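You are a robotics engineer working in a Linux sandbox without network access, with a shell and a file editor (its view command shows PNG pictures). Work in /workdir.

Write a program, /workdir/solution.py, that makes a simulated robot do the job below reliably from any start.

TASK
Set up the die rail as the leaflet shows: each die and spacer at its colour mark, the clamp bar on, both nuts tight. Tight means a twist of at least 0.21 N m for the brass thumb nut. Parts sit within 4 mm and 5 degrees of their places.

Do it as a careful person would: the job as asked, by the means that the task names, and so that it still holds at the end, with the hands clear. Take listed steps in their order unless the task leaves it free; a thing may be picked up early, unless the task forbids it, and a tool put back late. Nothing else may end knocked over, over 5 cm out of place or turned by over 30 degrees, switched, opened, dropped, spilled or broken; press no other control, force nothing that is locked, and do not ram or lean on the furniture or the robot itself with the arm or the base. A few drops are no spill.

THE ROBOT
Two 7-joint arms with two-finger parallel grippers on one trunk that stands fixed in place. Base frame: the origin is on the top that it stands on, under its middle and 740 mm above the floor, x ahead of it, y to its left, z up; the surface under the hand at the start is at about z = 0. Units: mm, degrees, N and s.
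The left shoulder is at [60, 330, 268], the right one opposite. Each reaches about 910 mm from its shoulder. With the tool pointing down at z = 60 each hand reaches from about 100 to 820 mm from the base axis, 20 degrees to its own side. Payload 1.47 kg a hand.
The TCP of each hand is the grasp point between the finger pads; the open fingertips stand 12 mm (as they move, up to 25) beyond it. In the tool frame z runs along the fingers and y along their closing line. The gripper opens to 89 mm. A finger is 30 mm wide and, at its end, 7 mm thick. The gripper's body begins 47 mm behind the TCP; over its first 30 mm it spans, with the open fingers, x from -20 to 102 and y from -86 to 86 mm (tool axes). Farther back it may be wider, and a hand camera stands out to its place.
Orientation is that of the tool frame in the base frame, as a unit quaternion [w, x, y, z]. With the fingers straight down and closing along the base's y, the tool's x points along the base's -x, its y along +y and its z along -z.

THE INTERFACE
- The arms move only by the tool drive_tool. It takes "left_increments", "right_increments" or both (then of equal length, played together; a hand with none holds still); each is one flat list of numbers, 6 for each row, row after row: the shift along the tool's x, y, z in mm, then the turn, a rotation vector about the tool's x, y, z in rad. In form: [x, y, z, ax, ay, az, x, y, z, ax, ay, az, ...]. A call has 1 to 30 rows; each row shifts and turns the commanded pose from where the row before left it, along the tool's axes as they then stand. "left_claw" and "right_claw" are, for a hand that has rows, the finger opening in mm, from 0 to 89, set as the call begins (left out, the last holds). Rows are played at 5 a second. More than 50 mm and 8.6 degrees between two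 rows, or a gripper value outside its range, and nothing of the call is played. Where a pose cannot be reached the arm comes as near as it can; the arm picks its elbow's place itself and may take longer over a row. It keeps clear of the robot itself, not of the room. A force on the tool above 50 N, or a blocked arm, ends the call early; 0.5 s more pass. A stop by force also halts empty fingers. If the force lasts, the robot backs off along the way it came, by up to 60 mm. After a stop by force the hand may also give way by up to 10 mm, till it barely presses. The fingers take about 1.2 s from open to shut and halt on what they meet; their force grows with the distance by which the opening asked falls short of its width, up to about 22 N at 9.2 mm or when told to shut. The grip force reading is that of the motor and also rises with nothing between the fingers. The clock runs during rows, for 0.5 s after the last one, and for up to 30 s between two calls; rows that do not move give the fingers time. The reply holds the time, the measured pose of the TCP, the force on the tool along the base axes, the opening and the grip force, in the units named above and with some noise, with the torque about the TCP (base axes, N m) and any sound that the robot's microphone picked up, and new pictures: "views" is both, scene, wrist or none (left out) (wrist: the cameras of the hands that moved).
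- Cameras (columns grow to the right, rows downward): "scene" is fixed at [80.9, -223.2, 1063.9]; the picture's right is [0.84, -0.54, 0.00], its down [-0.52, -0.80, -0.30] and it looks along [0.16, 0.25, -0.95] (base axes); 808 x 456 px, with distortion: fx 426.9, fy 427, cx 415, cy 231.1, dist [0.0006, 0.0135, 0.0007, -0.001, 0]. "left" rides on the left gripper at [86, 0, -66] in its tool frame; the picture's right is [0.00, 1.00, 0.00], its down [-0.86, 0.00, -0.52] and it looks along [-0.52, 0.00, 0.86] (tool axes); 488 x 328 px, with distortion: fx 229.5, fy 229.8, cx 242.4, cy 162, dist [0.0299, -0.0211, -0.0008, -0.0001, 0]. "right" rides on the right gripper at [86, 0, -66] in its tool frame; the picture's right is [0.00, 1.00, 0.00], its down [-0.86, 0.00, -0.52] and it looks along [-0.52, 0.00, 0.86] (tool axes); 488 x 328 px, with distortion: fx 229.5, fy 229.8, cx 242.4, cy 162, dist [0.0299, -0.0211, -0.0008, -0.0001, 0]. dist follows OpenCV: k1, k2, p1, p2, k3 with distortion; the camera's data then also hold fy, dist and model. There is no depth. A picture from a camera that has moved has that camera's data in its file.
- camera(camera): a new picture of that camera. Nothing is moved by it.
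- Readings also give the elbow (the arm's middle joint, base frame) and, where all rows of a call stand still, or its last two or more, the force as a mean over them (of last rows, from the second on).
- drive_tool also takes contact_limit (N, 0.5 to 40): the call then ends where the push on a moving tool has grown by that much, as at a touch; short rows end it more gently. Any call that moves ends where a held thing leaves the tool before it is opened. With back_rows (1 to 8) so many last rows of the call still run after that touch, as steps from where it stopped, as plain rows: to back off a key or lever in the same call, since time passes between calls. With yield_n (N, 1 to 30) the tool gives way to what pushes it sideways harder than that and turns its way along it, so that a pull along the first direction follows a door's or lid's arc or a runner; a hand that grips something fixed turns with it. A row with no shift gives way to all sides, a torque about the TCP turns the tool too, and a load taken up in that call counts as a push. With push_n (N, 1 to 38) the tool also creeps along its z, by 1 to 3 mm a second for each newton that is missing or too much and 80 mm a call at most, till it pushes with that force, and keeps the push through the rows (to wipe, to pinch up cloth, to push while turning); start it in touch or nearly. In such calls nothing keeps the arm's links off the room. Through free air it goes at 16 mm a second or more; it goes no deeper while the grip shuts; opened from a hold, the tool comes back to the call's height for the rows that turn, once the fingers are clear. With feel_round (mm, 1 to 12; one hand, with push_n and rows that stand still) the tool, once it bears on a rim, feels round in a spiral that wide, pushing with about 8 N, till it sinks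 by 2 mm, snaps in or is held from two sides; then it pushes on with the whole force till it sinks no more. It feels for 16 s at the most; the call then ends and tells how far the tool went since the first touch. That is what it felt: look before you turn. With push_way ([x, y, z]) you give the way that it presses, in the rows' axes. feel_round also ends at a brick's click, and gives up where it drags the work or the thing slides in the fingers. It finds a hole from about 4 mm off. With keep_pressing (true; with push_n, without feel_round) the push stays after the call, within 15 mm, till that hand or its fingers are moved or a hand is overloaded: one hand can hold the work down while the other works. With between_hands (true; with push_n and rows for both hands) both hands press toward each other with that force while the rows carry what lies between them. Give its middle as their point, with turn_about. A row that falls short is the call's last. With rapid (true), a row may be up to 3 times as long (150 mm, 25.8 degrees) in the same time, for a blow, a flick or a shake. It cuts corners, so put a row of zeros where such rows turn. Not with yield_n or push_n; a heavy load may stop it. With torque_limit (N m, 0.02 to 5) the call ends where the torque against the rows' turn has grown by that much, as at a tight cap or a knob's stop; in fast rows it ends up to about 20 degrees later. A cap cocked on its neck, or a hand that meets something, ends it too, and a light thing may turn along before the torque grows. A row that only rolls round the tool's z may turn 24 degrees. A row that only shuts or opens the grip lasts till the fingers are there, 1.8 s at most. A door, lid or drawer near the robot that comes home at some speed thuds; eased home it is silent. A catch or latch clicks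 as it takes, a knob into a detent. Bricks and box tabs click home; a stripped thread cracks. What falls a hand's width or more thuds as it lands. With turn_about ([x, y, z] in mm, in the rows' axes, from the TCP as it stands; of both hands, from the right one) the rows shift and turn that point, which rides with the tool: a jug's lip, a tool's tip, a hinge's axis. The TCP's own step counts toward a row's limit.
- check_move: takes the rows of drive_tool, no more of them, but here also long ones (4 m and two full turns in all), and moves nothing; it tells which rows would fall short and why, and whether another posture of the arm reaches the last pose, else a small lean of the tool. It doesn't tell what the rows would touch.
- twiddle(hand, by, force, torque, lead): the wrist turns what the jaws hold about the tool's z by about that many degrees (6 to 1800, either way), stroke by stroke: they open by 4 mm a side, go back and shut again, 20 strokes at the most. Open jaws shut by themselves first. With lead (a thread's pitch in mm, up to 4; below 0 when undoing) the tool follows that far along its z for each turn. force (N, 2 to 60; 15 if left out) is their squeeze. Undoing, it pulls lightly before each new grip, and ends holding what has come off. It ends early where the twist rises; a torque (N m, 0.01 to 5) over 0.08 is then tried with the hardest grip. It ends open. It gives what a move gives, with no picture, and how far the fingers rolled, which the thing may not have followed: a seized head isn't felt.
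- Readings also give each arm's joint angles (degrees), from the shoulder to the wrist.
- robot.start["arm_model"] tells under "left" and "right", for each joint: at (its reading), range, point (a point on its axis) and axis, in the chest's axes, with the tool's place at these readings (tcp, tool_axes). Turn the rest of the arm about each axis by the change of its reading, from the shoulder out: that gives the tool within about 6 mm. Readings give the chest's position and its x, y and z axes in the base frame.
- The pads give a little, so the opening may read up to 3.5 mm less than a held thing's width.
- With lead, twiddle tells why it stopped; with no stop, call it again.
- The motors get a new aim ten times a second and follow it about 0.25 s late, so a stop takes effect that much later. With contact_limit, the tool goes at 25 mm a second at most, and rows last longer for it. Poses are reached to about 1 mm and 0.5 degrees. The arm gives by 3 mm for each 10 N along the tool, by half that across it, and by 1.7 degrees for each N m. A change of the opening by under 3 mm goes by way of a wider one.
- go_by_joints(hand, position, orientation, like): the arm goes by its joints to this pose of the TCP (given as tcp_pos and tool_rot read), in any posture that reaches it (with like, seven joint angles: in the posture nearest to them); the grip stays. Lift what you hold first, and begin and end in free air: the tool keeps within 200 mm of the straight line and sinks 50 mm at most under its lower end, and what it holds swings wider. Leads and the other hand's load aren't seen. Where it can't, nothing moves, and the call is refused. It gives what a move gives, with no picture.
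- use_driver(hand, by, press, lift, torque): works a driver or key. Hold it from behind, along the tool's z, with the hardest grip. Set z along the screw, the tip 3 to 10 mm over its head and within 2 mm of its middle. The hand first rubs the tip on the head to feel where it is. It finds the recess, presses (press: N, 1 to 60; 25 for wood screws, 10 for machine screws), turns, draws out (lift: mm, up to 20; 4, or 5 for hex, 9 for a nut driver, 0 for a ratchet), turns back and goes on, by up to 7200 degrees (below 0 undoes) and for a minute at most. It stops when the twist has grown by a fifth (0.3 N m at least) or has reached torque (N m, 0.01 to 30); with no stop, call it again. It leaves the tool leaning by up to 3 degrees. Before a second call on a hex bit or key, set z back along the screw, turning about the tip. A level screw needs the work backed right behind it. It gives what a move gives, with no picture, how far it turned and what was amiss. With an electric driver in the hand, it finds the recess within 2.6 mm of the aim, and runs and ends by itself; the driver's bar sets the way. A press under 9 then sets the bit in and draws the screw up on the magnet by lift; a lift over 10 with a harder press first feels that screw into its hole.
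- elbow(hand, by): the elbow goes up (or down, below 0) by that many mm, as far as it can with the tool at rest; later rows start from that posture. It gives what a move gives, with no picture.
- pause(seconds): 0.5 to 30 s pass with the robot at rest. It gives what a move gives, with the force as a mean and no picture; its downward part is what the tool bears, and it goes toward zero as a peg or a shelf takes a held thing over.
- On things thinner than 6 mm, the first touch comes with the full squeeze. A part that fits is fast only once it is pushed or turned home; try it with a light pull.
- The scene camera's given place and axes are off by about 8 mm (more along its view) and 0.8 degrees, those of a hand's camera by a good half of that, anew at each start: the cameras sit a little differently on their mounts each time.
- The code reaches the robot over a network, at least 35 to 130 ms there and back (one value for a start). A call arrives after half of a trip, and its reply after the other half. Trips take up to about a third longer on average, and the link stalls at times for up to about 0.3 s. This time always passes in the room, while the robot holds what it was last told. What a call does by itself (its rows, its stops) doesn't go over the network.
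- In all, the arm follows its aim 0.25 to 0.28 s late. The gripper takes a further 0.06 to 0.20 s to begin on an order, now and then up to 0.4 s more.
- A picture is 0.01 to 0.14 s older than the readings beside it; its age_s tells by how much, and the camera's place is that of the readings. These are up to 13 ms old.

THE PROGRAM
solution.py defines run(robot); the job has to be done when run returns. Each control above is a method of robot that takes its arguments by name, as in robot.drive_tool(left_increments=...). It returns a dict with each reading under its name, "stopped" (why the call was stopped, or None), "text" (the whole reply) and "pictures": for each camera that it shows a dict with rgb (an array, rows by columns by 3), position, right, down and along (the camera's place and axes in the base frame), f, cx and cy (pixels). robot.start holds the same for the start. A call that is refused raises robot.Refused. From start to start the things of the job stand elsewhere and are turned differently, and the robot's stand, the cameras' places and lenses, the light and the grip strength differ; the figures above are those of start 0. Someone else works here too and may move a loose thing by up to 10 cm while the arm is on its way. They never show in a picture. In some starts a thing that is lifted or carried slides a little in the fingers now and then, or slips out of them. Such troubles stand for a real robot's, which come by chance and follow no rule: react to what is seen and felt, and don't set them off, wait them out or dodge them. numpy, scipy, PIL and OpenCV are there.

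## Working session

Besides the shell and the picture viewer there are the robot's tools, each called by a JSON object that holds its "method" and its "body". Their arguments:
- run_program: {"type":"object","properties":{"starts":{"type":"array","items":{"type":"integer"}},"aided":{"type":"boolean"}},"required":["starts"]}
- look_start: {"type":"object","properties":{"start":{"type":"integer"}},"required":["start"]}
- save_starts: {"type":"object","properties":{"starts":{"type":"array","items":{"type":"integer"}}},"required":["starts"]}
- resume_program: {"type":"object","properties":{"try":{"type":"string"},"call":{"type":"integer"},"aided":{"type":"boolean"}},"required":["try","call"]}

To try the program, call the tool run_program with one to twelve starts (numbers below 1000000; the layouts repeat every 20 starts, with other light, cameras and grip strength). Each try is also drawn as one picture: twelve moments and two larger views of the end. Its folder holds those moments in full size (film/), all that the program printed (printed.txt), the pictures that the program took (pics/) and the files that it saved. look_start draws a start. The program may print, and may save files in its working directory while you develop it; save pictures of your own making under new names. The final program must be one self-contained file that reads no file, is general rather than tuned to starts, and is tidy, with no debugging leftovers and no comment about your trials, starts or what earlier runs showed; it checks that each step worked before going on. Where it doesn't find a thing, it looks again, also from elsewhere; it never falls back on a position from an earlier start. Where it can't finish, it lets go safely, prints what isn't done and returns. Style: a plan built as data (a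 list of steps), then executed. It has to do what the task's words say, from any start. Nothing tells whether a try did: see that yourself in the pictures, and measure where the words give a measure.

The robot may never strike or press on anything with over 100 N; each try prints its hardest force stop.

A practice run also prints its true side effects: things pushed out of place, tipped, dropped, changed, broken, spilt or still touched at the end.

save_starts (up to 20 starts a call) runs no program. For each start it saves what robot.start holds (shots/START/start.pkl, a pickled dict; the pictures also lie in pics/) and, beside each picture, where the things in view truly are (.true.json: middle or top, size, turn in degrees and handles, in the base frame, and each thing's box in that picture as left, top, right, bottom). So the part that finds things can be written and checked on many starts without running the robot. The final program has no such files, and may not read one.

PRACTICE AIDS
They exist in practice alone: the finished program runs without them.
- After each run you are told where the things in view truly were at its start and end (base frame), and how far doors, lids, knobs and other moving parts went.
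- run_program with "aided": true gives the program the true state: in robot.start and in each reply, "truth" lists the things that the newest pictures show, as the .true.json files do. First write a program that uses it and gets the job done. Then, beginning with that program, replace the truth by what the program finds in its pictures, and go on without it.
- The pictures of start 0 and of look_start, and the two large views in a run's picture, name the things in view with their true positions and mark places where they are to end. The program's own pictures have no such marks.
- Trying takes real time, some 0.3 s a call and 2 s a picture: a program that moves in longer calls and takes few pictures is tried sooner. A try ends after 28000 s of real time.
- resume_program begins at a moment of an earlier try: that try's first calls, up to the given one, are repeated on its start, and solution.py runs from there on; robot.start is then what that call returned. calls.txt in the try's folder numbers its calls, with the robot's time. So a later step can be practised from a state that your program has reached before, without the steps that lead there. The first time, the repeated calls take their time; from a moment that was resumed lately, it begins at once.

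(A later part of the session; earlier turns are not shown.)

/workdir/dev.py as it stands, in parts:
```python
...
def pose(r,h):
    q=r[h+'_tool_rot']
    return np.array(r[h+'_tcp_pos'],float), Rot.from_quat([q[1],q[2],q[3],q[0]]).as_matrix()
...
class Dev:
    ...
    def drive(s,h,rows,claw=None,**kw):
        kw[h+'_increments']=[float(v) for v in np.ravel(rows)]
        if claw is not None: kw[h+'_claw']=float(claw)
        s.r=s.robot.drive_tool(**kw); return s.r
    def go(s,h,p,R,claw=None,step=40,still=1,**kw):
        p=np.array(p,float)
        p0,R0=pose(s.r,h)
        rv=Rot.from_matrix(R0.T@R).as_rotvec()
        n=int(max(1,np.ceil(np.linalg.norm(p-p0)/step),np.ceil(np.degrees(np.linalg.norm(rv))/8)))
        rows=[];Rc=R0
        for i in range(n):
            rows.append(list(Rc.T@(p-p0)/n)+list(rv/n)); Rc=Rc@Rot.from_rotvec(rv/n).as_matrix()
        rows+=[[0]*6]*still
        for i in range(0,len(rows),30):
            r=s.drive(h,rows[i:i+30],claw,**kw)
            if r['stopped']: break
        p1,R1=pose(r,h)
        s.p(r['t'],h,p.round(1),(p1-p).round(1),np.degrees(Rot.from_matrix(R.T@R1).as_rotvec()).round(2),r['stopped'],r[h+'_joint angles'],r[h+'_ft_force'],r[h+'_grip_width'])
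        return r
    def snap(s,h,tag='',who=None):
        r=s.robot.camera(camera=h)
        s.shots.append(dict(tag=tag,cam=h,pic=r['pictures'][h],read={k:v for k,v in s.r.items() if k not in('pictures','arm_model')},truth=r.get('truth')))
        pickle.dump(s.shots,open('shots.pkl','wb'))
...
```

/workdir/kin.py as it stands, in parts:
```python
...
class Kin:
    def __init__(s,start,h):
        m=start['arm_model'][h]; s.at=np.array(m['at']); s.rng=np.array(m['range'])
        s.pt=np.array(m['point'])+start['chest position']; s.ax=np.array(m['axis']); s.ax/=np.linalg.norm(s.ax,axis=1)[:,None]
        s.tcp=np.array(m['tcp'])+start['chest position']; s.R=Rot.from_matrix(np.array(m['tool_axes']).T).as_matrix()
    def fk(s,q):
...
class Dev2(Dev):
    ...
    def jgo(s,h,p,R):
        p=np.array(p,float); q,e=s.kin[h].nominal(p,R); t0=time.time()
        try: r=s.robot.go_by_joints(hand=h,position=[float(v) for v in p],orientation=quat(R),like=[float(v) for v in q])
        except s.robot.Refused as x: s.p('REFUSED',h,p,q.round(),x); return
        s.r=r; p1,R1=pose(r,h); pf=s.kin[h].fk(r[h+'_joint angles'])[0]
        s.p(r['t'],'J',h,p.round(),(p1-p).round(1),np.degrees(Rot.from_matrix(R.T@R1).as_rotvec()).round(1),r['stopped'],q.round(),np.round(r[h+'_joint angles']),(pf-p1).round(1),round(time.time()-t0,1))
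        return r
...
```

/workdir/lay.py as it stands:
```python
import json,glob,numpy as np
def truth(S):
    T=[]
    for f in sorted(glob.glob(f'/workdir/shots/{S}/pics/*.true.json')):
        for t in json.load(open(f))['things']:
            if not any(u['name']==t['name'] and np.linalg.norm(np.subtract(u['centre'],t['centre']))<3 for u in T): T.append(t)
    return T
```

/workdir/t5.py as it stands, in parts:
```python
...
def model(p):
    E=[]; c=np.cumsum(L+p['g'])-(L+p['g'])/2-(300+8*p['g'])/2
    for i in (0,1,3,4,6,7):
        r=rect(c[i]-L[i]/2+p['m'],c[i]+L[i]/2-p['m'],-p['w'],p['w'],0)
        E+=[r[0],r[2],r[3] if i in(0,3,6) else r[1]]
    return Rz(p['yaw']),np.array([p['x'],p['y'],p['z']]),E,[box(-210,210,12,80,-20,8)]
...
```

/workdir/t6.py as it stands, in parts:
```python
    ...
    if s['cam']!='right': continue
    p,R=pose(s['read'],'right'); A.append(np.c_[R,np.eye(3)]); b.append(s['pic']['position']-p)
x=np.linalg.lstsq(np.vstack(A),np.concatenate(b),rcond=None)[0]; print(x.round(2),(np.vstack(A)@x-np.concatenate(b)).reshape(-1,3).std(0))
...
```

View /workdir/view/a.png

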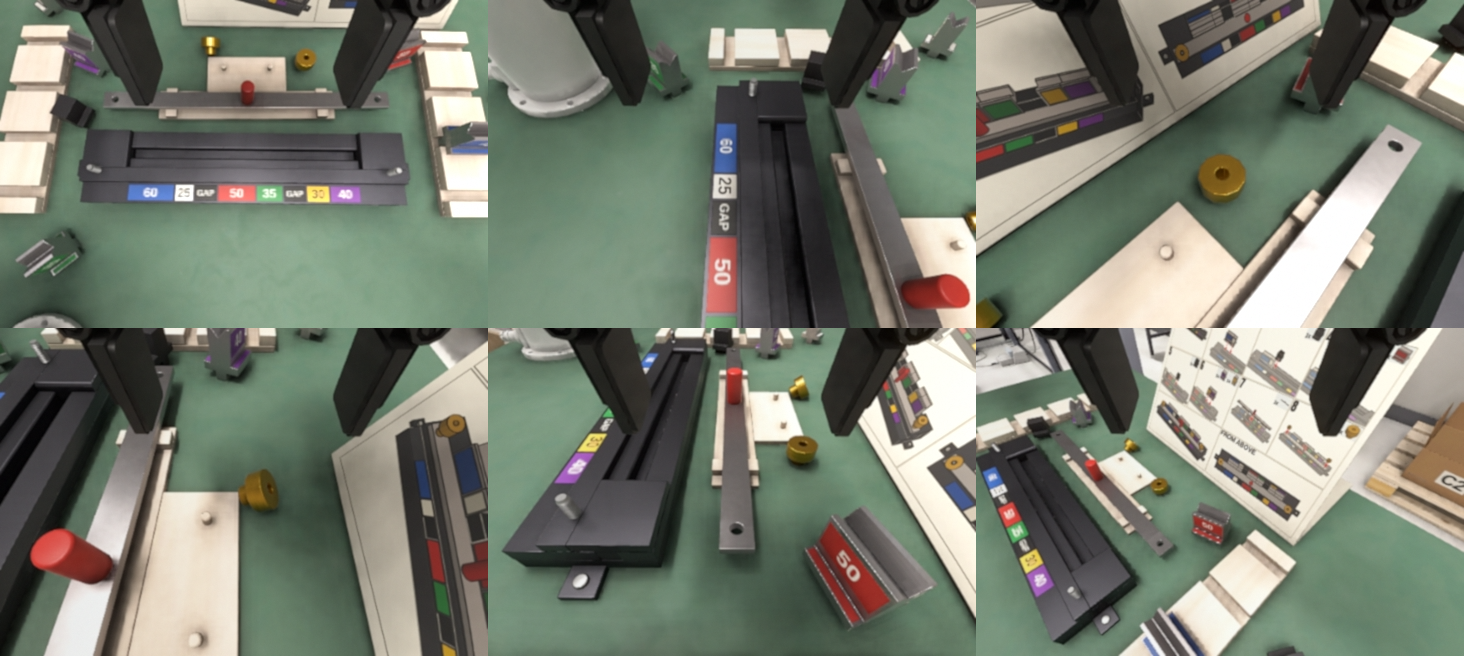

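```bash
cd /workdir && python3 - <<'E'
import sys; sys.path.insert(0,'/workdir')
from lay import *
for S in range(20):
    T=truth(S)
    print(S,'; '.join('%s %d,%d,%d y%d%s'%(t['name'].replace('-marked die','').replace('brass thumb ','').replace('gap ','').replace('die ','').replace('clamp ','').replace('bar rest','rest')[:4],*t['centre'],t['yaw'],(' T%d'%t['tilt'] if t['tilt'] else '')) for t in sorted(T,key=lambda t:t['name']) if t['name']!='leaflet'))
E
```

```text
0 rest 458,-24,8 y-92; blue 285,-309,36 y-86; nut 496,48,11 y37; nut 495,-133,11 y-1; bar 429,-23,36 y-92; bloc 322,-307,10 y-86; bloc 339,346,10 y-94; spac 302,349,30 y-94; spac 459,-400,20 y-177; gree 136,125,26 y169; purp 377,343,36 y-94; red 562,-326,26 y-180; whit 446,220,26 y-54; yell 308,-404,26 y15
1 rest 435,55,8 y-90; blue 347,-265,36 y-90; nut 473,167,11 y154; nut 477,23,17 y-33; bar 392,80,35 y-82; bloc 385,-265,10 y-90; bloc 385,346,10 y-90; spac 341,450,20 y-7; spac 419,-365,20 y-7; gree 294,284,24 y-168 T34; purp 405,466,26 y-42; red 579,-243,26 y65; whit 481,226,26 y-44; yell 220,-199,26 y102
2 rest 448,113,8 y-93; blue 389,-330,26 y-58; nut 478,147,17 y-93; nut 489,64,17 y37; bar 419,114,36 y-93; bloc 378,-222,10 y-88; bloc 334,384,10 y-90; spac 407,486,20 y-121; spac 415,-220,30 y-88; gree 335,514,26 y-12; purp 372,384,36 y-90; red 592,-222,26 y149; whit 547,452,26 y88; yell 161,-196,26 y-168
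3 rest 453,65,8 y-94; blue 244,-244,36 y-94; nut 494,234,11 y119; nut 479,28,17 y-94; bar 388,67,22 y86; bloc 385,396,10 y-90; bloc 282,-246,10 y-94; spac 275,466,20 y91; spac 335,-305,19 y176 T34; gree 262,327,25 y-31 T60; purp 419,518,26 y69; red 475,-139,26 y-103; whit 522,501,26 y169; yell 157,-43,26 y-19
4 rest 439,-110,8 y-90; blue 258,-345,26 y0; nut 497,13,11 y89; nut 487,-165,17 y150; bar 410,-110,36 y-90; bloc 386,184,10 y-86; bloc 380,-432,10 y-93; spac 331,302,20 y-115; spac 469,-330,19 y-157 T34; gree 153,168,26 y138; purp 374,126,25 y4 T36; red 520,-347,18 y172 T103; whit 545,251,13 y-3 T90; yell 163,-260,26 y-35
5 rest 455,-38,8 y-91; blue 342,-342,36 y-90; nut 494,87,11 y16; nut 477,-118,11 y-94; bar 426,-38,36 y-91; bloc 379,283,10 y-91; bloc 379,-342,10 y-90; spac 279,381,20 y117; spac 413,-408,19 y-160 T34; gree 175,247,26 y83; purp 395,346,24 y-18 T34; red 563,-276,26 y-71; whit 586,308,26 y50; yell 136,-213,26 y-103
6 rest 385,31,8 y-88; blue 288,-355,26 y167; nut 406,-21,17 y125; nut 425,-75,11 y-161; bar 356,30,36 y-88; bloc 347,-254,10 y-87; bloc 335,345,10 y-90; spac 272,280,20 y-28; spac 413,-346,20 y-70; gree 178,235,26 y-58; purp 335,279,26 y83; red 459,-247,36 y-87; whit 423,248,26 y-15; yell 82,-199,26 y106
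7 rest 448,-3,8 y-93; blue 300,-270,20 y25 T93; nut 491,107,11 y-143; nut 465,45,17 y64; bar 419,-2,36 y-93; bloc 426,-350,10 y-85; bloc 294,347,10 y-94; spac 262,239,15 y-96 T90; spac 464,-347,30 y-85; gree 211,179,26 y-54; purp 331,344,36 y-94; red 416,-252,26 y-147; whit 451,260,26 y-112; yell 100,-177,26 y-40
8 rest 445,-14,8 y-91; blue 263,-492,26 y40; nut 494,-40,17 y-109; nut 469,-192,11 y-104; bar 416,-14,36 y-91; bloc 385,-365,10 y-90; bloc 420,275,10 y-99; spac 347,183,20 y-153; spac 395,-456,20 y-11; gree 204,180,26 y-44; purp 457,269,36 y-99; red 581,-323,26 y147; whit 476,185,26 y26; yell 295,-430,24 y18 T34
9 rest 378,-170,8 y-91; blue 174,-462,36 y-86; nut 408,-135,17 y-91; nut 401,-258,11 y-112; bar 349,-169,36 y-91; bloc 423,160,10 y-84; spac 386,156,30 y-84; spac 353,-563,20 y11; gree 95,99,26 y45; purp 350,89,26 y-176; red 536,-433,26 y-121; whit 433,0,26 y124; yell 149,-573,26 y119
10 rest 431,9,8 y-91; blue 252,-398,26 y-160; nut 460,142,11 y172; nut 460,-27,17 y-91; bar 401,40,36 y87; bloc 385,295,10 y-90; bloc 385,-315,10 y-90; spac 347,295,30 y-90; spac 402,-417,20 y179; gree 190,312,26 y-73; purp 522,364,26 y-105; red 468,-186,26 y-89; whit 454,373,26 y102; yell 183,-138,26 y110
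11 rest 439,-210,8 y-90; blue 414,-619,26 y-127; nut 468,-175,17 y-90; nut 486,-239,17 y-55; bar 410,-210,36 y-90; bloc 385,95,10 y-90; bloc 385,-515,10 y-90; spac 322,166,20 y-62; spac 386,-443,20 y86; gree 106,60,26 y75; purp 348,32,26 y-38; red 477,-405,26 y145; whit 464,181,26 y116; yell 140,-478,26 y-85
12 rest 456,114,8 y-88; blue 347,-215,36 y-90; nut 375,265,11 y8; nut 499,80,17 y65; bar 427,113,36 y-88; bloc 385,-215,10 y-90; bloc 385,395,10 y-90; spac 189,465,20 y127; spac 400,-136,20 y151; gree 149,217,26 y3; purp 350,330,24 y5 T34; red 617,-193,26 y68; whit 484,318,26 y-2; yell 438,-320,26 y-1
13 rest 436,24,8 y-95; blue 449,-255,26 y-5; nut 498,45,12 y-149 T57; nut 462,-13,17 y-95; bar 407,27,36 y-95; bloc 368,303,10 y-89; bloc 385,-315,10 y-90; spac 330,302,30 y-89; spac 342,-463,20 y-126; gree 152,153,26 y-88; purp 339,419,26 y-146; red 504,-409,18 y173 T103; whit 588,269,26 y-173; yell 166,-268,26 y-42
14 rest 392,45,8 y-88; blue 428,-339,26 y141; nut 433,38,17 y61; nut 427,-89,11 y-36; bar 363,44,36 y-88; bloc 335,344,10 y-90; bloc 335,-265,10 y-90; spac 295,282,19 y23 T34; spac 361,-198,20 y-123; gree 229,425,26 y149; purp 355,406,24 y-106 T34; red 576,-271,26 y69; whit 357,465,26 y19; yell 47,-218,26 y-154
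15 rest 447,-54,8 y-86; blue 306,-368,36 y-79; nut 496,148,11 y-25; nut 478,-87,17 y-86; bar 418,-56,36 y-86; bloc 385,295,10 y-90; bloc 343,-362,10 y-79; spac 183,338,20 y10; spac 380,-355,30 y-79; gree 148,152,26 y-50; purp 279,442,26 y-66; red 453,-341,36 y-79; whit 440,200,26 y83; yell 135,-203,26 y-133
16 rest 437,121,8 y-96; blue 293,-298,36 y-73; nut 498,220,11 y44; nut 509,157,12 y95 T57; bar 409,124,36 y-96; bloc 385,395,10 y-90; bloc 329,-286,10 y-73; spac 384,507,20 y-126; spac 385,-171,20 y-93; gree 169,295,26 y-46; purp 509,468,26 y-98; red 467,-185,24 y-176 T34; whit 575,383,26 y-118; yell 213,-43,26 y164
17 rest 435,88,8 y-89; blue 347,-215,36 y-90; nut 498,144,12 y-80 T57; nut 474,0,11 y116; bar 406,88,36 y-89; bloc 385,395,10 y-90; bloc 385,-215,10 y-90; spac 383,330,20 y161; spac 419,-311,20 y-33; gree 197,321,26 y129; purp 470,318,26 y68; red 481,-129,26 y109; whit 575,404,26 y-127; yell 250,-305,26 y176
18 rest 439,90,8 y-90; blue 176,-101,26 y48; nut 464,34,17 y-140; nut 471,-74,11 y-135; bar 410,90,36 y-90; bloc 400,-233,10 y-97; bloc 383,419,10 y-80; spac 333,335,20 y-46; spac 392,-147,20 y99; gree 213,271,26 y157; purp 420,425,36 y-80; red 487,-143,18 y-173 T103; whit 474,326,26 y83; yell 116,-206,26 y173
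19 rest 389,40,8 y-90; blue 294,-198,24 y-161 T34; nut 435,54,17 y58; nut 413,-71,11 y34; bar 360,40,36 y-90; bloc 335,-266,10 y-90; bloc 335,345,10 y-90; spac 220,275,15 y87 T90; spac 343,-359,20 y-14; gree 80,203,26 y-157; purp 380,277,24 y-140 T34; red 454,-370,26 y-112; whit 382,460,26 y-3; yell 144,-137,26 y-80
```

```bash
cd /workdir && cat > src/a_shapes.py <<'E'
"""Set up the die rail: seat six dies and two spacers, lay the clamp bar on, tighten both nuts.

The hand cameras are calibrated on the rail's colour marks. Every thing is then found by matching
its known shape in several pictures, and grips and paths are checked against those shapes.
Units are mm, degrees and N; a pose is a 4 x 4 matrix in the base frame.
"""
import itertools
from dataclasses import dataclass, field, replace
from functools import cached_property, lru_cache

import cv2
import numpy as np
from numpy.linalg import inv, norm
from scipy.optimize import least_squares
from scipy.spatial.transform import Rotation


class Trouble(Exception):
    """A step did not work as planned; it may be tried again."""


# ---------------------------------------------------------------- poses

X, Y, Z = np.eye(3)


def unit(vectors):
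    return vectors / (norm(vectors, axis=-1, keepdims=True) + 1e-12)


def grid(*axes):
    return np.stack(np.meshgrid(*axes, indexing="ij"), -1).reshape(-1, len(axes)).astype(float)


def frame(axes=np.eye(3), origin=(0, 0, 0)):
    axes, origin = np.asarray(axes, float), np.asarray(origin, float)
    pose = np.zeros(np.broadcast_shapes(axes.shape[:-2], origin.shape[:-1]) + (4, 4))
    pose[..., :3, :3], pose[..., :3, 3], pose[..., 3, 3] = axes, origin, 1
    return pose


def shift(*origin):
    return frame(origin=origin if len(origin) == 3 else origin[0])


def spin(vectors):
    """The rotation matrices of rotation vectors in degrees."""
    angle = np.radians(norm(vectors, axis=-1))[..., None, None]
    cross = np.cross(np.eye(3), unit(vectors)[..., None, :])
    return np.eye(3) + np.sin(angle) * cross + (1 - np.cos(angle)) * cross @ cross


def turn(axis, degrees):
    return frame(spin(np.asarray(degrees, float)[..., None] * axis))


def twist(pose):
    """The rotation vector of a pose, in degrees."""
    return np.degrees(Rotation.from_matrix(pose[..., :3, :3]).as_rotvec())


def apply(pose, points):
    return points @ np.swapaxes(pose[..., :3, :3], -1, -2) + (
        pose[..., None, :3, 3] if np.ndim(points) > 1 else pose[..., :3, 3])


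def nudge(pose, steps, pivot):
    """The pose turned about a point by steps[:3] (degrees) and shifted by steps[3:]."""
    axes = spin(steps[..., :3])
    return frame(axes, pivot + steps[..., 3:] - (axes @ pivot[..., None])[..., 0]) @ pose


def difference(start, end):
    """The steps that nudge one pose onto another, about its origin."""
    return np.r_[twist(end @ inv(start)), end[:3, 3] - start[:3, 3]]


def lean(pose):
    """The angle between a pose's z axis and the vertical, in degrees."""
    return np.degrees(np.arccos(np.clip(pose[..., 2, 2], -1, 1)))


# ---------------------------------------------------------------- shapes

class Solid:
    """A convex outline drawn out along an axis. A thin one is a label on another solid."""

    def __init__(self, outline, low, high, material, axis=2):
        outline = np.array(outline, float)
        order = np.argsort([a for a in range(3) if a != axis] + [axis])
        self.rims = [np.c_[outline, np.full(len(outline), h)][:, order] for h in sorted((low, high))]
        self.corners = np.vstack(self.rims)
        self.low, self.high = self.corners.min(0), self.corners.max(0)
        way = np.eye(3)[axis]
        walls = unit(np.cross(np.roll(self.rims[0], -1, 0) - self.rims[0], way))
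        walls *= np.sign(walls[0] @ (self.rims[0][0] - self.corners.mean(0)))
        self.normals = np.vstack([walls, -way, way])
        self.offsets = (self.normals @ self.corners.T).max(1)
        self.material = material
        self.thin = (self.high - self.low).min() < 0.5

    def distance(self, points):
        """Below zero inside; outside, never more than the true distance."""
        gap = (self.normals @ points.T - self.offsets[:, None]).max(0)
        return np.where(gap > 0, np.maximum(gap, norm(points - points.clip(self.low, self.high), axis=1)), gap)

    def cast(self, eye, rays):
        """After how many of their lengths the rays meet the solid."""
        slope = (self.normals @ rays.T).astype(np.float32) + 1e-9
        crossing = (self.offsets - self.normals @ eye).astype(np.float32)[:, None] / slope
        enter, leave = np.where(slope < 0, crossing, 0).max(0), np.where(slope > 0, crossing, np.inf).min(0)
        return np.where(enter < leave, enter, np.inf)

    def edges(self):
        """Each edge's two ends and the normals of the faces that meet there."""
        count = len(self.rims[0])
        for i in range(count):
            yield self.rims[0][i], self.rims[1][i], self.normals[(i - 1) % count], self.normals[i]
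            for side, rim in enumerate(self.rims):
                yield rim[i], rim[(i + 1) % count], self.normals[i], self.normals[count + side]

    def patches(self, spacing):
        """Points spread over the faces, with their normals and areas."""
        for normal, offset in zip(self.normals, self.offsets):
            corners = self.corners[abs(self.corners @ normal - offset) < 1e-6]
            first = unit(corners[1] - corners[0])
            axes = np.array([first, np.cross(normal, first)])
            low, size = (corners @ axes.T).min(0), np.ptp(corners @ axes.T, axis=0)
            if size.min() > 0.5:
                counts = np.maximum(1, np.round(size / spacing)).astype(int)
                cells = low + grid(*[(np.arange(n) + 0.5) / n for n in counts]) * size
                points = cells @ axes + normal * offset
                yield points[self.distance(points) < 1e-6], normal, np.prod(size / counts)

    def cloud(self, spacing):
        """Points on the edges and faces, for collision tests."""
        edges = [np.linspace(start, end, 2 + int(norm(end - start) / spacing))[1:-1] for start, end, *_ in self.edges()]
        return np.vstack([self.corners] + edges + [points for points, *_ in self.patches(1.6 * spacing)])


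def box(x0, x1, y0, y1, z0, z1, material):
    return Solid([(x0, y0), (x1, y0), (x1, y1), (x0, y1)], z0, z1, material)


def peg(x, y, radius, z0, z1, material, sides=12):
    angles = (np.arange(sides) + 0.5) * 2 * np.pi / sides
    return Solid(np.c_[x + radius * np.cos(angles), y + radius * np.sin(angles)], z0, z1, material)


class Shape:
    """A rigid shape, the attitudes in which it rests, and the turns that leave it looking the same."""

    def __init__(self, solids, spacing, rests=(np.eye(4),), twins=1):
        self.solids, self.spacing = solids, spacing
        self.thick = [solid for solid in solids if not solid.thin]
        self.corners = np.vstack([solid.corners for solid in solids])
        self.hull = box(*np.c_[self.corners.min(0), self.corners.max(0)].ravel(), "any")
        self.middle = self.hull.corners.mean(0)
        self.radius = norm(self.corners - self.middle, axis=1).max()
        self.rests = np.array([self.grounded(rest) for rest in rests])
        self.twins = turn(Z, np.arange(twins) * 360 / twins)

    def grounded(self, attitude):
        """The pose with this attitude that stands on the table, its middle over the origin."""
        return shift(*-apply(attitude, self.middle)[:2], -apply(attitude, self.corners)[:, 2].min()) @ attitude

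    def distance(self, points):
        return np.min([solid.distance(points) for solid in self.thick], axis=0)

    def hides(self, points, eye):
        rays = points + 0.5 * unit(eye - points) - eye
        return np.min([solid.cast(eye, rays) for solid in self.thick], axis=0) < 1

    @cached_property
    def cloud(self):
        return np.vstack([solid.cloud(self.spacing) for solid in self.thick])

    @cached_property
    def skin(self):
        """Points, normals, areas and materials of the outer faces."""
        rows, materials = [], []
        for solid in self.solids:
            for points, normal, area in solid.patches(self.spacing):
                bare = np.all([other.distance(points + 0.05 * normal) > 0 for other in self.solids], axis=0)
                rows += [np.r_[point, normal, area] for point in points[bare]]
                materials += [solid.material] * int(bare.sum())
        rows = np.array(rows)
        return rows[:, :3], rows[:, 3:6], rows[:, 6], np.array(materials)

    @cached_property
    def outline(self):
        """Points, directions, the two face normals and lengths of the pieces of real edges."""
        rows = []
        for solid in self.solids:
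            for start, end, one, two in solid.edges():
                length = norm(end - start)
                if length < 0.5:
                    continue
                count = max(1, round(length / (0.7 * self.spacing)))
                points = start + np.outer((np.arange(count) + 0.5) / count, end - start)
                filled = sum(self.distance(points + 0.1 * unit(a * one + b * two)) < 0
                             for a in (-1, 1) for b in (-1, 1))
                keep = filled == 0 if solid.thin else filled % 2 == 1
                rows += [np.r_[point, (end - start) / length, one, two, length / count] for point in points[keep]]
        rows = np.array(rows)
        return rows[:, :3], rows[:, 3:6], rows[:, 6:9], rows[:, 9:12], rows[:, 12]

    def seen_edges(self, eye):
        """Which edge pieces show from an eye in the shape's frame; blunt ones only at the outline."""
        points, _, one, two, _ = self.outline
        sharp = (one * two).sum(1) < 0.75
        rim = ((eye - points) * one).sum(1) * ((eye - points) * two).sum(1) < 0
        return (sharp | rim) & ~self.hides(points, eye)


BODY, FLANGE, TANG, SHOULDER = 12.0, 20.0, 10.0, 18.0   # a die's half widths; its flange's foot and top
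DIE_TOP, SPACER_TOP = 52.0, 40.0
NUT_HEAD, NUT_TOP = 10.0, 22.0
BAR_TOP, KNOB_TOP, KNOB = 7.0, 43.0, 8.8
SEAT, WALL, STUD_TOP = 24.0, 32.0, 50.0                 # heights on the rail
STOP, STUD_X, STUD_Y, MARK_Y = 153.4, 187.0, -25.1, -52.7

ROW = [("blue", 60), ("white", 25), ("black", 30), ("red", 50),
       ("green", 35), ("black", 30), ("yellow", 30), ("purple", 40)]
MARKS = [sum(length + 0.25 for _, length in ROW[:i]) + ROW[i][1] / 2 - 150.875 for i in range(len(ROW))]


@lru_cache(None)
def die_shape(colour, length):
    """A die or, if black, a spacer: x along the rail, z up from the foot of its tang."""
    half = length / 2
    metal = "black" if colour == "black" else "steel"
    solids = [Solid([(-5, 0), (5, 0), (6.7, 2.5), (6.7, TANG), (-6.7, TANG), (-6.7, 2.5)], -half, half, metal, 0),
              box(-half, half, -FLANGE, FLANGE, TANG, SHOULDER, metal)]
    if colour == "black":
        solids.append(box(-half, half, -BODY, BODY, SHOULDER, SPACER_TOP, metal))
    else:
        solids.append(box(-half, half, -BODY, BODY, SHOULDER, 44, metal))
        for s in (-1, 1):
            solids += [Solid([(0, 44), (s * BODY, 44), (s * BODY, DIE_TOP), (s * 8, DIE_TOP)], -half, half, metal, 0),
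                       box(2 - half, half - 2, s * BODY, s * (BODY + 0.2), 26, 48, colour),
                       box(1.5 - half, half - 1.5, s * 13, s * 19.2, SHOULDER, SHOULDER + 0.2, colour)]
    side = 110.0 if colour == "black" else 103.2
    return Shape(solids, 5.0, [np.eye(4), turn(X, 33.7), turn(X, side), turn(Y, 90), turn(X, 180)], twins=2)


NUT = Shape([peg(0, 0, 7.2, 0, NUT_HEAD, "brass"), peg(0, 0, 15, NUT_HEAD, NUT_TOP, "brass"),
             peg(0, 0, 4.2, NUT_TOP, NUT_TOP + 0.1, "brass")], 3.5, turn(X, [0, 55, 90, 180]), twins=12)
BAR = Shape([box(-203, 203, -12, 12, 0, BAR_TOP, "steel"), peg(0, 0, KNOB, BAR_TOP, KNOB_TOP, "red", 16)]
            + [peg(s * STUD_X, 0, 4.8, BAR_TOP, BAR_TOP + 0.1, "any") for s in (-1, 1)], 7.0, twins=2)
RAIL = Shape([box(-210, 210, -65.3, 30, 0, 12, "rail"), box(-210, 210, -65.3, -7.8, 12, SEAT, "rail"),
              box(-210, 210, 7.8, 30, 12, SEAT, "rail"), box(-210, 210, -40, -21.5, SEAT, WALL, "rail")]
             + [solid for s in (-1, 1) for solid in (
                 box(s * STOP, s * 210, -7.8, 7.8, 12, SEAT, "rail"),
                 box(s * STOP, s * 210, -21.5, 30, SEAT, 31, "rail"),
                 box(s * 210, s * 232, -29, -6, 0, 4, "rail"), peg(s * 221, -17.6, 5, 4, 7, "steel"),
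                 peg(s * STUD_X, STUD_Y, 4, WALL, STUD_TOP, "steel"))]
             + [box(x - length / 2 + 0.8, x + length / 2 - 0.8, MARK_Y - 10.1, MARK_Y + 10.1, SEAT, SEAT + 0.2,
                    "any" if colour == "black" else colour) for (colour, length), x in zip(ROW, MARKS)], 6.0)
BLOCK = Shape([box(-36, 36, -140, 140, 0, 9, "wood")] + [box(-36, 36, low, high, 9, 20, "wood") for low, high in (
    (-140, -120), (-105, -45), (-30, 30), (45, 105), (120, 140))], 12.0, twins=2)
REST = Shape([box(-130, 130, -51, -7, 0, 6, "wood"), box(-60, 60, -7, 51, 0, 6, "wood")]
             + [solid for s in (-1, 1) for solid in (
                 box(s * 102, s * 118, -51, -7, 6, 14, "wood"), peg(s * 35, 29, 3, 6, 15, "wood"))], 10.0)
LEAFLET = Shape([Solid([(3, 0), (0, 2), (184, 264), (187, 262)], -210, 210, "paper", 0),
                 Solid([(3, 0), (187, 262), (187, 0)], -165, 165, "any", 0)], 20.0)
TRUNK = Shape([peg(0, 0, 52, 0, 60, "any"), box(-125, 55, -35, 35, 60, 105, "any"),
               Solid([(40, 105), (-25, 105), (-275, 900), (-215, 900)], -28, 28, "any", 1)]
              + [peg(60, y, radius, 0, top, "any") for y in (-330, 330) for radius, top in ((67, 15), (56, 230))], 20.0)
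UNSEEN = Shape([box(-100, 900, -900, 900, 0, 90, "any"),
                Solid([(460, 0), (650, 275), (900, 275), (900, 0)], -900, 900, "any", 1)], 50.0)


@dataclass(eq=False)
class Thing:
    name: str
    shape: Shape
    pose: np.ndarray = None     # None while its place is not known
    since: int = 0              # the first picture that shows it at this place
    fitted: bool = False        # it has been put on the rail

    @property
    def middle(self):
        return apply(self.pose, self.shape.middle)


def clearance(things, points, radii=0.0, cap=25.0):
    """For each set of balls (the last axis but one), its distance from the things, up to the cap."""
    flat = points.reshape(-1, 3)
    radii = np.broadcast_to(radii, points.shape[:-1]).ravel()
    result = np.full(len(flat), cap)
    reach = cap + radii.max()
    x, y, z = np.ascontiguousarray(flat.T)
    for thing in things:
        corners = apply(thing.pose, thing.shape.hull.corners)
        (x0, y0, _), (x1, y1, z1) = corners.min(0) - reach, corners.max(0) + reach
        near = np.flatnonzero((z < z1) & (x > x0) & (x < x1) & (y > y0) & (y < y1))
        if len(near):
            gap = thing.shape.distance(apply(inv(thing.pose), flat[near])) - radii[near]
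            result[near] = np.minimum(result[near], gap)
    return result.reshape(points.shape[:-1]).min(-1)
E
cat > src/b_arms.py <<'E'
# ---------------------------------------------------------------- arms

MOUNT = frame(np.transpose([(0, 1, 0), (-0.8559, 0, -0.5172), (-0.5172, 0, 0.8559)]), (86.4, 0, -66.1))
DOWN = turn(Y, 180)
WIDE, PAD, PAD_LENGTH = 89, 15.5, 41.0
POSTURES = np.array([(0, 0, 0, 110, 0, 70, 0), (-25, 0, 35, 110, 0, 70, 0), (25, 0, -35, 110, 0, 70, 0),
                     (-45, 10, 70, 110, 0, 70, 0), (45, 10, -70, 110, 0, 70, 0)], float)


def fingertip(opening):
    """How far the fingertips stand beyond the TCP; the fingers swing on links 55 mm long."""
    return np.sqrt(55 ** 2 - (opening / 2 - 9) ** 2) - 30


@lru_cache(None)
def gripper(opening):
    """The hand in the tool frame, at a whole number of mm of opening."""
    y, z = opening / 2, fingertip(opening)
    knee_y, knee_z = np.interp(opening, (24, WIDE), (64, 86)), np.interp(opening, (24, WIDE), (-42, -64))
    fingers, links = [], []
    for s in (-1, 1):
        fingers += [box(-PAD, PAD, s * y, s * (y + 7), z - PAD_LENGTH, z, "any"),
                    box(-9, 9, s * (y + 7), s * (y + 12.5), z - PAD_LENGTH, z - 8, "any")]
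        links.append(Solid([(s * (y + 2), z - 40), (s * (y + 19), z - 40), (s * knee_y, knee_z + 5),
                            (s * knee_y, knee_z - 10), (s * 40, -100), (s * 10, -60)], -13, 13, "any", 0))
    body = [Solid([(-22, -47), (22, -47), (38, -85), (38, -150), (-38, -150), (-38, -85)], -52, 52, "any", 1),
            box(-56, -38, -16, 16, -122, -84, "any"), peg(0, 0, 52, -185, -150, "any", 8),
            Solid([(38, -100), (84, -60), (104, -66), (112, -90), (92, -112), (38, -135)], -22, 22, "any", 1)]
    shape = Shape(fingers + links + body, 16.0)
    shape.cloud = np.vstack([solid.cloud(6.0 if solid in fingers else 16.0) for solid in shape.solids])
    return shape


def aiming(target, yaw, pitch, distance):
    """Tool poses from which the hand's camera has the target in the middle of its picture."""
    camera = turn(Z, yaw) @ turn(Y, -np.asarray(pitch)) @ DOWN @ frame(MOUNT[:3, :3])
    return shift(target) @ camera @ shift(-np.asarray(distance, float)[..., None] * Z) @ inv(MOUNT)


def camera_pose(picture):
    axes = np.transpose([picture["right"], picture["down"], picture["along"]])
    return frame(Rotation.from_matrix(axes).as_matrix(), picture["position"])


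class Chain:
    """The joints of one arm, described at their zero readings, with balls that enclose its links."""

    def __init__(self, model, chest):
        self.limits = np.transpose(model["range"])
        self.axes, self.points = unit(np.array(model["axis"]) @ chest[:3, :3].T), apply(chest, np.array(model["point"]))
        back = self.links(-np.array(model["at"]))
        self.axes = np.einsum("jab,jb->ja", back[:, :3, :3], self.axes)
        self.points = apply(back, self.points[:, None])[:, 0]
        axes = Rotation.from_matrix(np.transpose(model["tool_axes"])).as_matrix()
        self.tip = back[-1] @ chest @ frame(axes, model["tcp"])
        shoulder, elbow, wrist, flange = self.points[[1, 3, 5, 6]]
        balls = ([(1, centre, 75) for centre in np.linspace(shoulder, self.points[2], 5)]
                 + [(3, centre, 70) for centre in np.linspace(elbow, wrist, 6)]
                 + [(5, flange - drop * self.tip[:3, 2], 50) for drop in (50, 90, 120)])
        self.ball_links, self.ball_centres, self.radii = map(np.array, zip(*balls))

    def links(self, joints):
        axes = spin(joints[..., None] * self.axes)
        poses = frame(axes, self.points - (axes @ self.points[..., None])[..., 0])
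        for i in range(1, 7):
            poses[..., i, :, :] = poses[..., i - 1, :, :] @ poses[..., i, :, :]
        return poses

    def tool(self, joints):
        return self.links(joints)[..., -1, :, :] @ self.tip

    def balls(self, joints):
        return apply(self.links(joints)[..., self.ball_links, :, :], self.ball_centres[:, None])[..., 0, :]

    def solve(self, goals, seeds, rounds=25):
        """Joint angles for each goal near its seed, and whether they reach it well inside the limits."""
        joints = np.array(np.broadcast_to(seeds, (len(goals), 7)))
        stiffness = np.array([1, 1, 0.1, 1, 1, 1, 1])
        for _ in range(rounds):
            links = self.links(joints)
            tool = links[:, -1] @ self.tip
            error = np.c_[goals[:, :3, 3] - tool[:, :3, 3], 3.5 * twist(goals @ inv(tool))]
            axes = (links[..., :3, :3] @ self.axes[..., None])[..., 0]
            levers = tool[:, None, :3, 3] - apply(links, self.points[:, None])[:, :, 0]
            rates = np.concatenate([np.radians(np.cross(axes, levers)), 3.5 * axes], -1) * stiffness[:, None]
            step = stiffness * (rates @ np.linalg.solve(rates.mT @ rates + 0.1 * np.eye(6), error[..., None]))[..., 0]
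            joints += step * np.minimum(1, 25 / (abs(step).max(1, keepdims=True) + 1e-9))
        inside = ((joints > self.limits[0] + 8) & (joints < self.limits[1] - 8)).all(1)
        return joints, inside & (norm(error, axis=1) < 1) & (joints[:, 3] < 168)

    def postures(self, goals):
        """Joint angles in several postures for each goal, plainest first, and which of them are valid."""
        seeds = np.tile(POSTURES, (len(goals), 1))
        goals = np.repeat(goals, len(POSTURES), 0)
        away = goals[:, :3, 3] - 200 * goals[:, :3, 2] - self.points[0]
        seeds[:, 0] += self.axes[0, 2] * np.degrees(np.arctan2(away[:, 1], away[:, 0]))
        seeds[:, 6] = twist(inv(self.tool(seeds)) @ goals)[:, 2] * np.sign(self.axes[6] @ self.tip[:3, 2])
        joints, valid = self.solve((goals), (self.solve(goals, seeds)[0] + 180) % 360 - 180, rounds=2)
        return joints.reshape(-1, len(POSTURES), 7), valid.reshape(-1, len(POSTURES))


class Arm:
    """One arm's controls and readings. Poses are in the frame that its camera's place is given in."""

    def __init__(self, robot, side):
        self.robot, self.side = robot, side
        start = robot.start
        self.chain = Chain(start["arm_model"][side], frame(np.transpose(start["chest axes"]), start["chest position"]))
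        self.reading, self.biases = start, []
        self.compare(start["pictures"][side])
        self.aim = self.pose
        self.claw = WIDE
        self.camera_error = np.eye(4)
        self.load, self.hold = None, None       # the held thing, and its pose in the tool frame

    def read(self, name):
        return np.array(self.reading[f"{self.side}_{name}"], float)

    def compare(self, picture):
        self.biases.append((camera_pose(picture) @ inv(MOUNT))[:3, 3] - self.read("tcp_pos"))

    @property
    def pose(self):
        axes = Rotation.from_quat(self.read("tool_rot"), scalar_first=True).as_matrix()
        return frame(axes, self.read("tcp_pos") + np.median(self.biases, axis=0))

    @property
    def joints(self):
        return self.read("joint angles")

    @property
    def opening(self):
        return float(self.read("grip_width"))

    def call(self, control, **arguments):
        """Run a control that may move the arm, and tell why it was stopped, if it was."""
        try:
            self.reading = getattr(self.robot, control)(**arguments)
        except self.robot.Refused as refusal:
            raise Trouble(f"{control} was refused: {refusal}") from None
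        return self.reading["stopped"]

    def drive(self, rows, claw=None, **options):
        if claw is not None:
            self.claw = options[f"{self.side}_claw"] = float(np.clip(claw, 0, WIDE))
        stopped = self.call("drive_tool", **{f"{self.side}_increments": np.ravel(rows).tolist()}, **options)
        if stopped or "push_n" in options:
            self.aim = self.pose
        return stopped

    def rows(self, start, goal, step):
        """Equal rows along the straight line between two poses."""
        move = inv(start) @ goal
        angles = twist(move)
        count = int(np.clip(np.ceil(max(norm(move[:3, 3]) / step, norm(angles) / 7)), 1, 28))
        return [np.r_[move[:3, 3] @ spin(angles * i / count), np.radians(angles)] / count for i in range(count)]

    def glide(self, goal, step=25.0, **options):
        rows = self.rows(self.aim, goal, step) + [np.zeros(6)] * 2
        self.aim = goal
        return self.drive(rows, **options)

    def align(self, goal, within=0.4):
        """Go to a pose close by, correcting by the readings."""
        for _ in range(4):
            error = difference(self.pose, goal)
            if norm(error[3:]) < within and norm(error[:3]) < 0.6 * within:
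                break
            self.aim = self.pose
            if self.glide(goal):
                raise Trouble("the hand met something")
        self.aim = goal

    def swing(self, joints, goal):
        position = goal[:3, 3] - np.median(self.biases, axis=0)
        stopped = self.call("go_by_joints", hand=self.side, position=position.tolist(), like=joints.tolist(),
                            orientation=Rotation.from_matrix(goal[:3, :3]).as_quat(scalar_first=True).tolist())
        self.aim = self.pose if stopped else goal
        if stopped:
            raise Trouble(f"the arm was stopped on its way: {stopped}")

    def set_claw(self, opening):
        self.drive(np.zeros((4, 6)), claw=opening)
        for _ in range(4):
            before = self.opening
            self.drive(np.zeros((2, 6)))
            if abs(self.opening - before) < 0.4:
                break

    def picture(self):
        self.drive(np.zeros((1, 6)), views="wrist")
        self.compare(self.reading["pictures"][self.side])
        return self.reading["pictures"][self.side]

    def cloud(self, opening=None, hold=None, load=None):
        """Points on the hand and on what it holds, in the tool frame."""
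        hand = gripper(round(max(self.opening, 12) if opening is None else opening)).cloud
        load, hold = (self.load, self.hold) if load is None else (load, hold)
        return hand if load is None else np.vstack([hand, apply(hold, load.shape.cloud)])
E
cat > build.py <<'E'
import glob,sys
def source():
    return "\n\n".join(open(f).read() for f in sorted(glob.glob('/workdir/src/[a-z]_*.py')))
if __name__=='__main__':
    s=source(); open('/workdir/core.py','w').write(s)
    if 'final' in sys.argv: open('/workdir/solution.py','w').write(s)
    print(len(s.splitlines()),'lines; longest',max(map(len,s.splitlines())))
E
python3 build.py && python3 - <<'E'
import sys,time,pickle; sys.path.insert(0,'/workdir')
from core import *
np.set_printoptions(precision=1,suppress=True,linewidth=150)
class R: pass
r=R(); r.start=pickle.load(open('/workdir/shots/0/start.pkl','rb'))
for side in('left','right'):
    a=Arm(r,side); print(a.chain.points, a.chain.tip, difference(a.chain.tool(a.joints),a.pose),a.biases)
    g=aiming(np.array([300,100*(1 if side=='left' else -1),20]),np.arange(0,360,60),0,180)
    t=time.time(); j,v=a.chain.postures(g); print(time.time()-t); print(v); print(j[:,0]); print(j[0])
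print([len(gripper(w).cloud) for w in(24,89)],fingertip(89),fingertip(24),len(die_shape('blue',60).cloud),len(BAR.cloud))
for s in (die_shape('blue',60),NUT,BAR,RAIL,BLOCK,REST,LEAFLET): print(len(s.skin[0]),len(s.outline[0]))
E
```

```text
502 lines; longest 120
[[  60.1  329.9  268. ]
 [  60.1  329.9  268. ]
 [  60.1  329.9  561. ]
 [ 112.7  329.9  561. ]
 [  35.2  329.9  903.5]
 [  35.2  329.9  903.5]
 [ -40.8  329.9 1000.5]] [[  -1.    -0.     0.   -40.8]
 [   0.    -1.     0.   329.8]
 [   0.     0.     1.  1150.3]
 [   0.     0.     0.     1. ]] [-0.   0.1  0.1 -1.3  0.1 -0.6] [array([-1. , -0.1, -0.2])]
0.0564730167388916
[[ True  True  True False  True]
 [ True  True  True  True  True]
 [ True  True  True  True  True]
 [ True  True  True  True  True]
 [ True  True  True  True  True]
 [ True  True False  True  True]]
[[  44.6  -16.    -0.   155.4    0.    40.6 -135.4]
 [  44.9  -14.7   -0.   154.2    0.    40.5  -75.1]
 [  44.1  -13.7   -0.   153.3    0.    40.4  -15.9]
 [  43.   -14.    -0.   153.6    0.    40.5   43. ]
 [  42.7  -15.4   -0.   154.8    0.    40.6  102.7]
 [  43.5  -16.4   -0.   155.7    0.    40.7  163.5]]
[[  44.6  -16.    -0.   155.4    0.    40.6 -135.4]
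 [  11.2  -19.1   34.8  155.    16.2   42.1 -147.7]
 [  78.   -19.1  -34.8  154.9  -16.2   42.1 -123.1]
 [ -23.4  -41.    69.1  151.9   47.5   56.3 -171.5]
 [ 112.6  -41.   -69.1  151.9  -47.5   56.3  -99.3]]
[[  60.1 -330.1  268. ]
 [  60.1 -330.1  268. ]
 [  60.2 -330.1  561. ]
 [ 112.7 -330.1  561. ]
 [  35.2 -330.1  903.4]
 [  35.2 -330.1  903.4]
 [ -40.9 -330.1 1000.4]] [[  -1.    -0.     0.   -40.9]
 [   0.    -1.    -0.  -330.2]
 [   0.    -0.     1.  1150.2]
 [   0.     0.     0.     1. ]] [ 0.1 -0.1  0.  -0.1 -0.4  0.3] [array([-0.3, -0.4,  0.2])]
0.053774118423461914
[[ True  True  True False  True]
 [ True  True False  True  True]
 [ True  True  True  True  True]
 [ True  True  True  True  True]
 [ True  True  True  True  True]
 [ True  True  True  True  True]]
[[  44.6  -16.     0.   155.4   -0.    40.6 -135.4]
 [  43.5  -16.3    0.   155.7   -0.    40.7  163.5]
 [  42.7  -15.3    0.   154.8   -0.    40.6  102.7]
 [  43.   -14.     0.   153.6   -0.    40.4   43. ]
 [  44.1  -13.7    0.   153.3   -0.    40.4  -15.9]
 [  44.9  -14.7    0.   154.2   -0.    40.5  -75.1]]
[[  44.6  -16.     0.   155.4   -0.    40.6 -135.4]
 [  11.2  -19.1   34.8  154.9   16.2   42.1 -147.6]
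 [  78.   -19.1  -34.8  154.9  -16.2   42.1 -123.1]
 [ -23.4  -40.9   69.1  151.9   47.4   56.2 -171.4]
 [ 112.6  -41.   -69.1  151.9  -47.5   56.2  -99.3]]
[808, 814] 12.008927622589937 24.918120870983927 721 644
588 570
212 240
552 524
3421 1790
432 336
472 340
938 326
```

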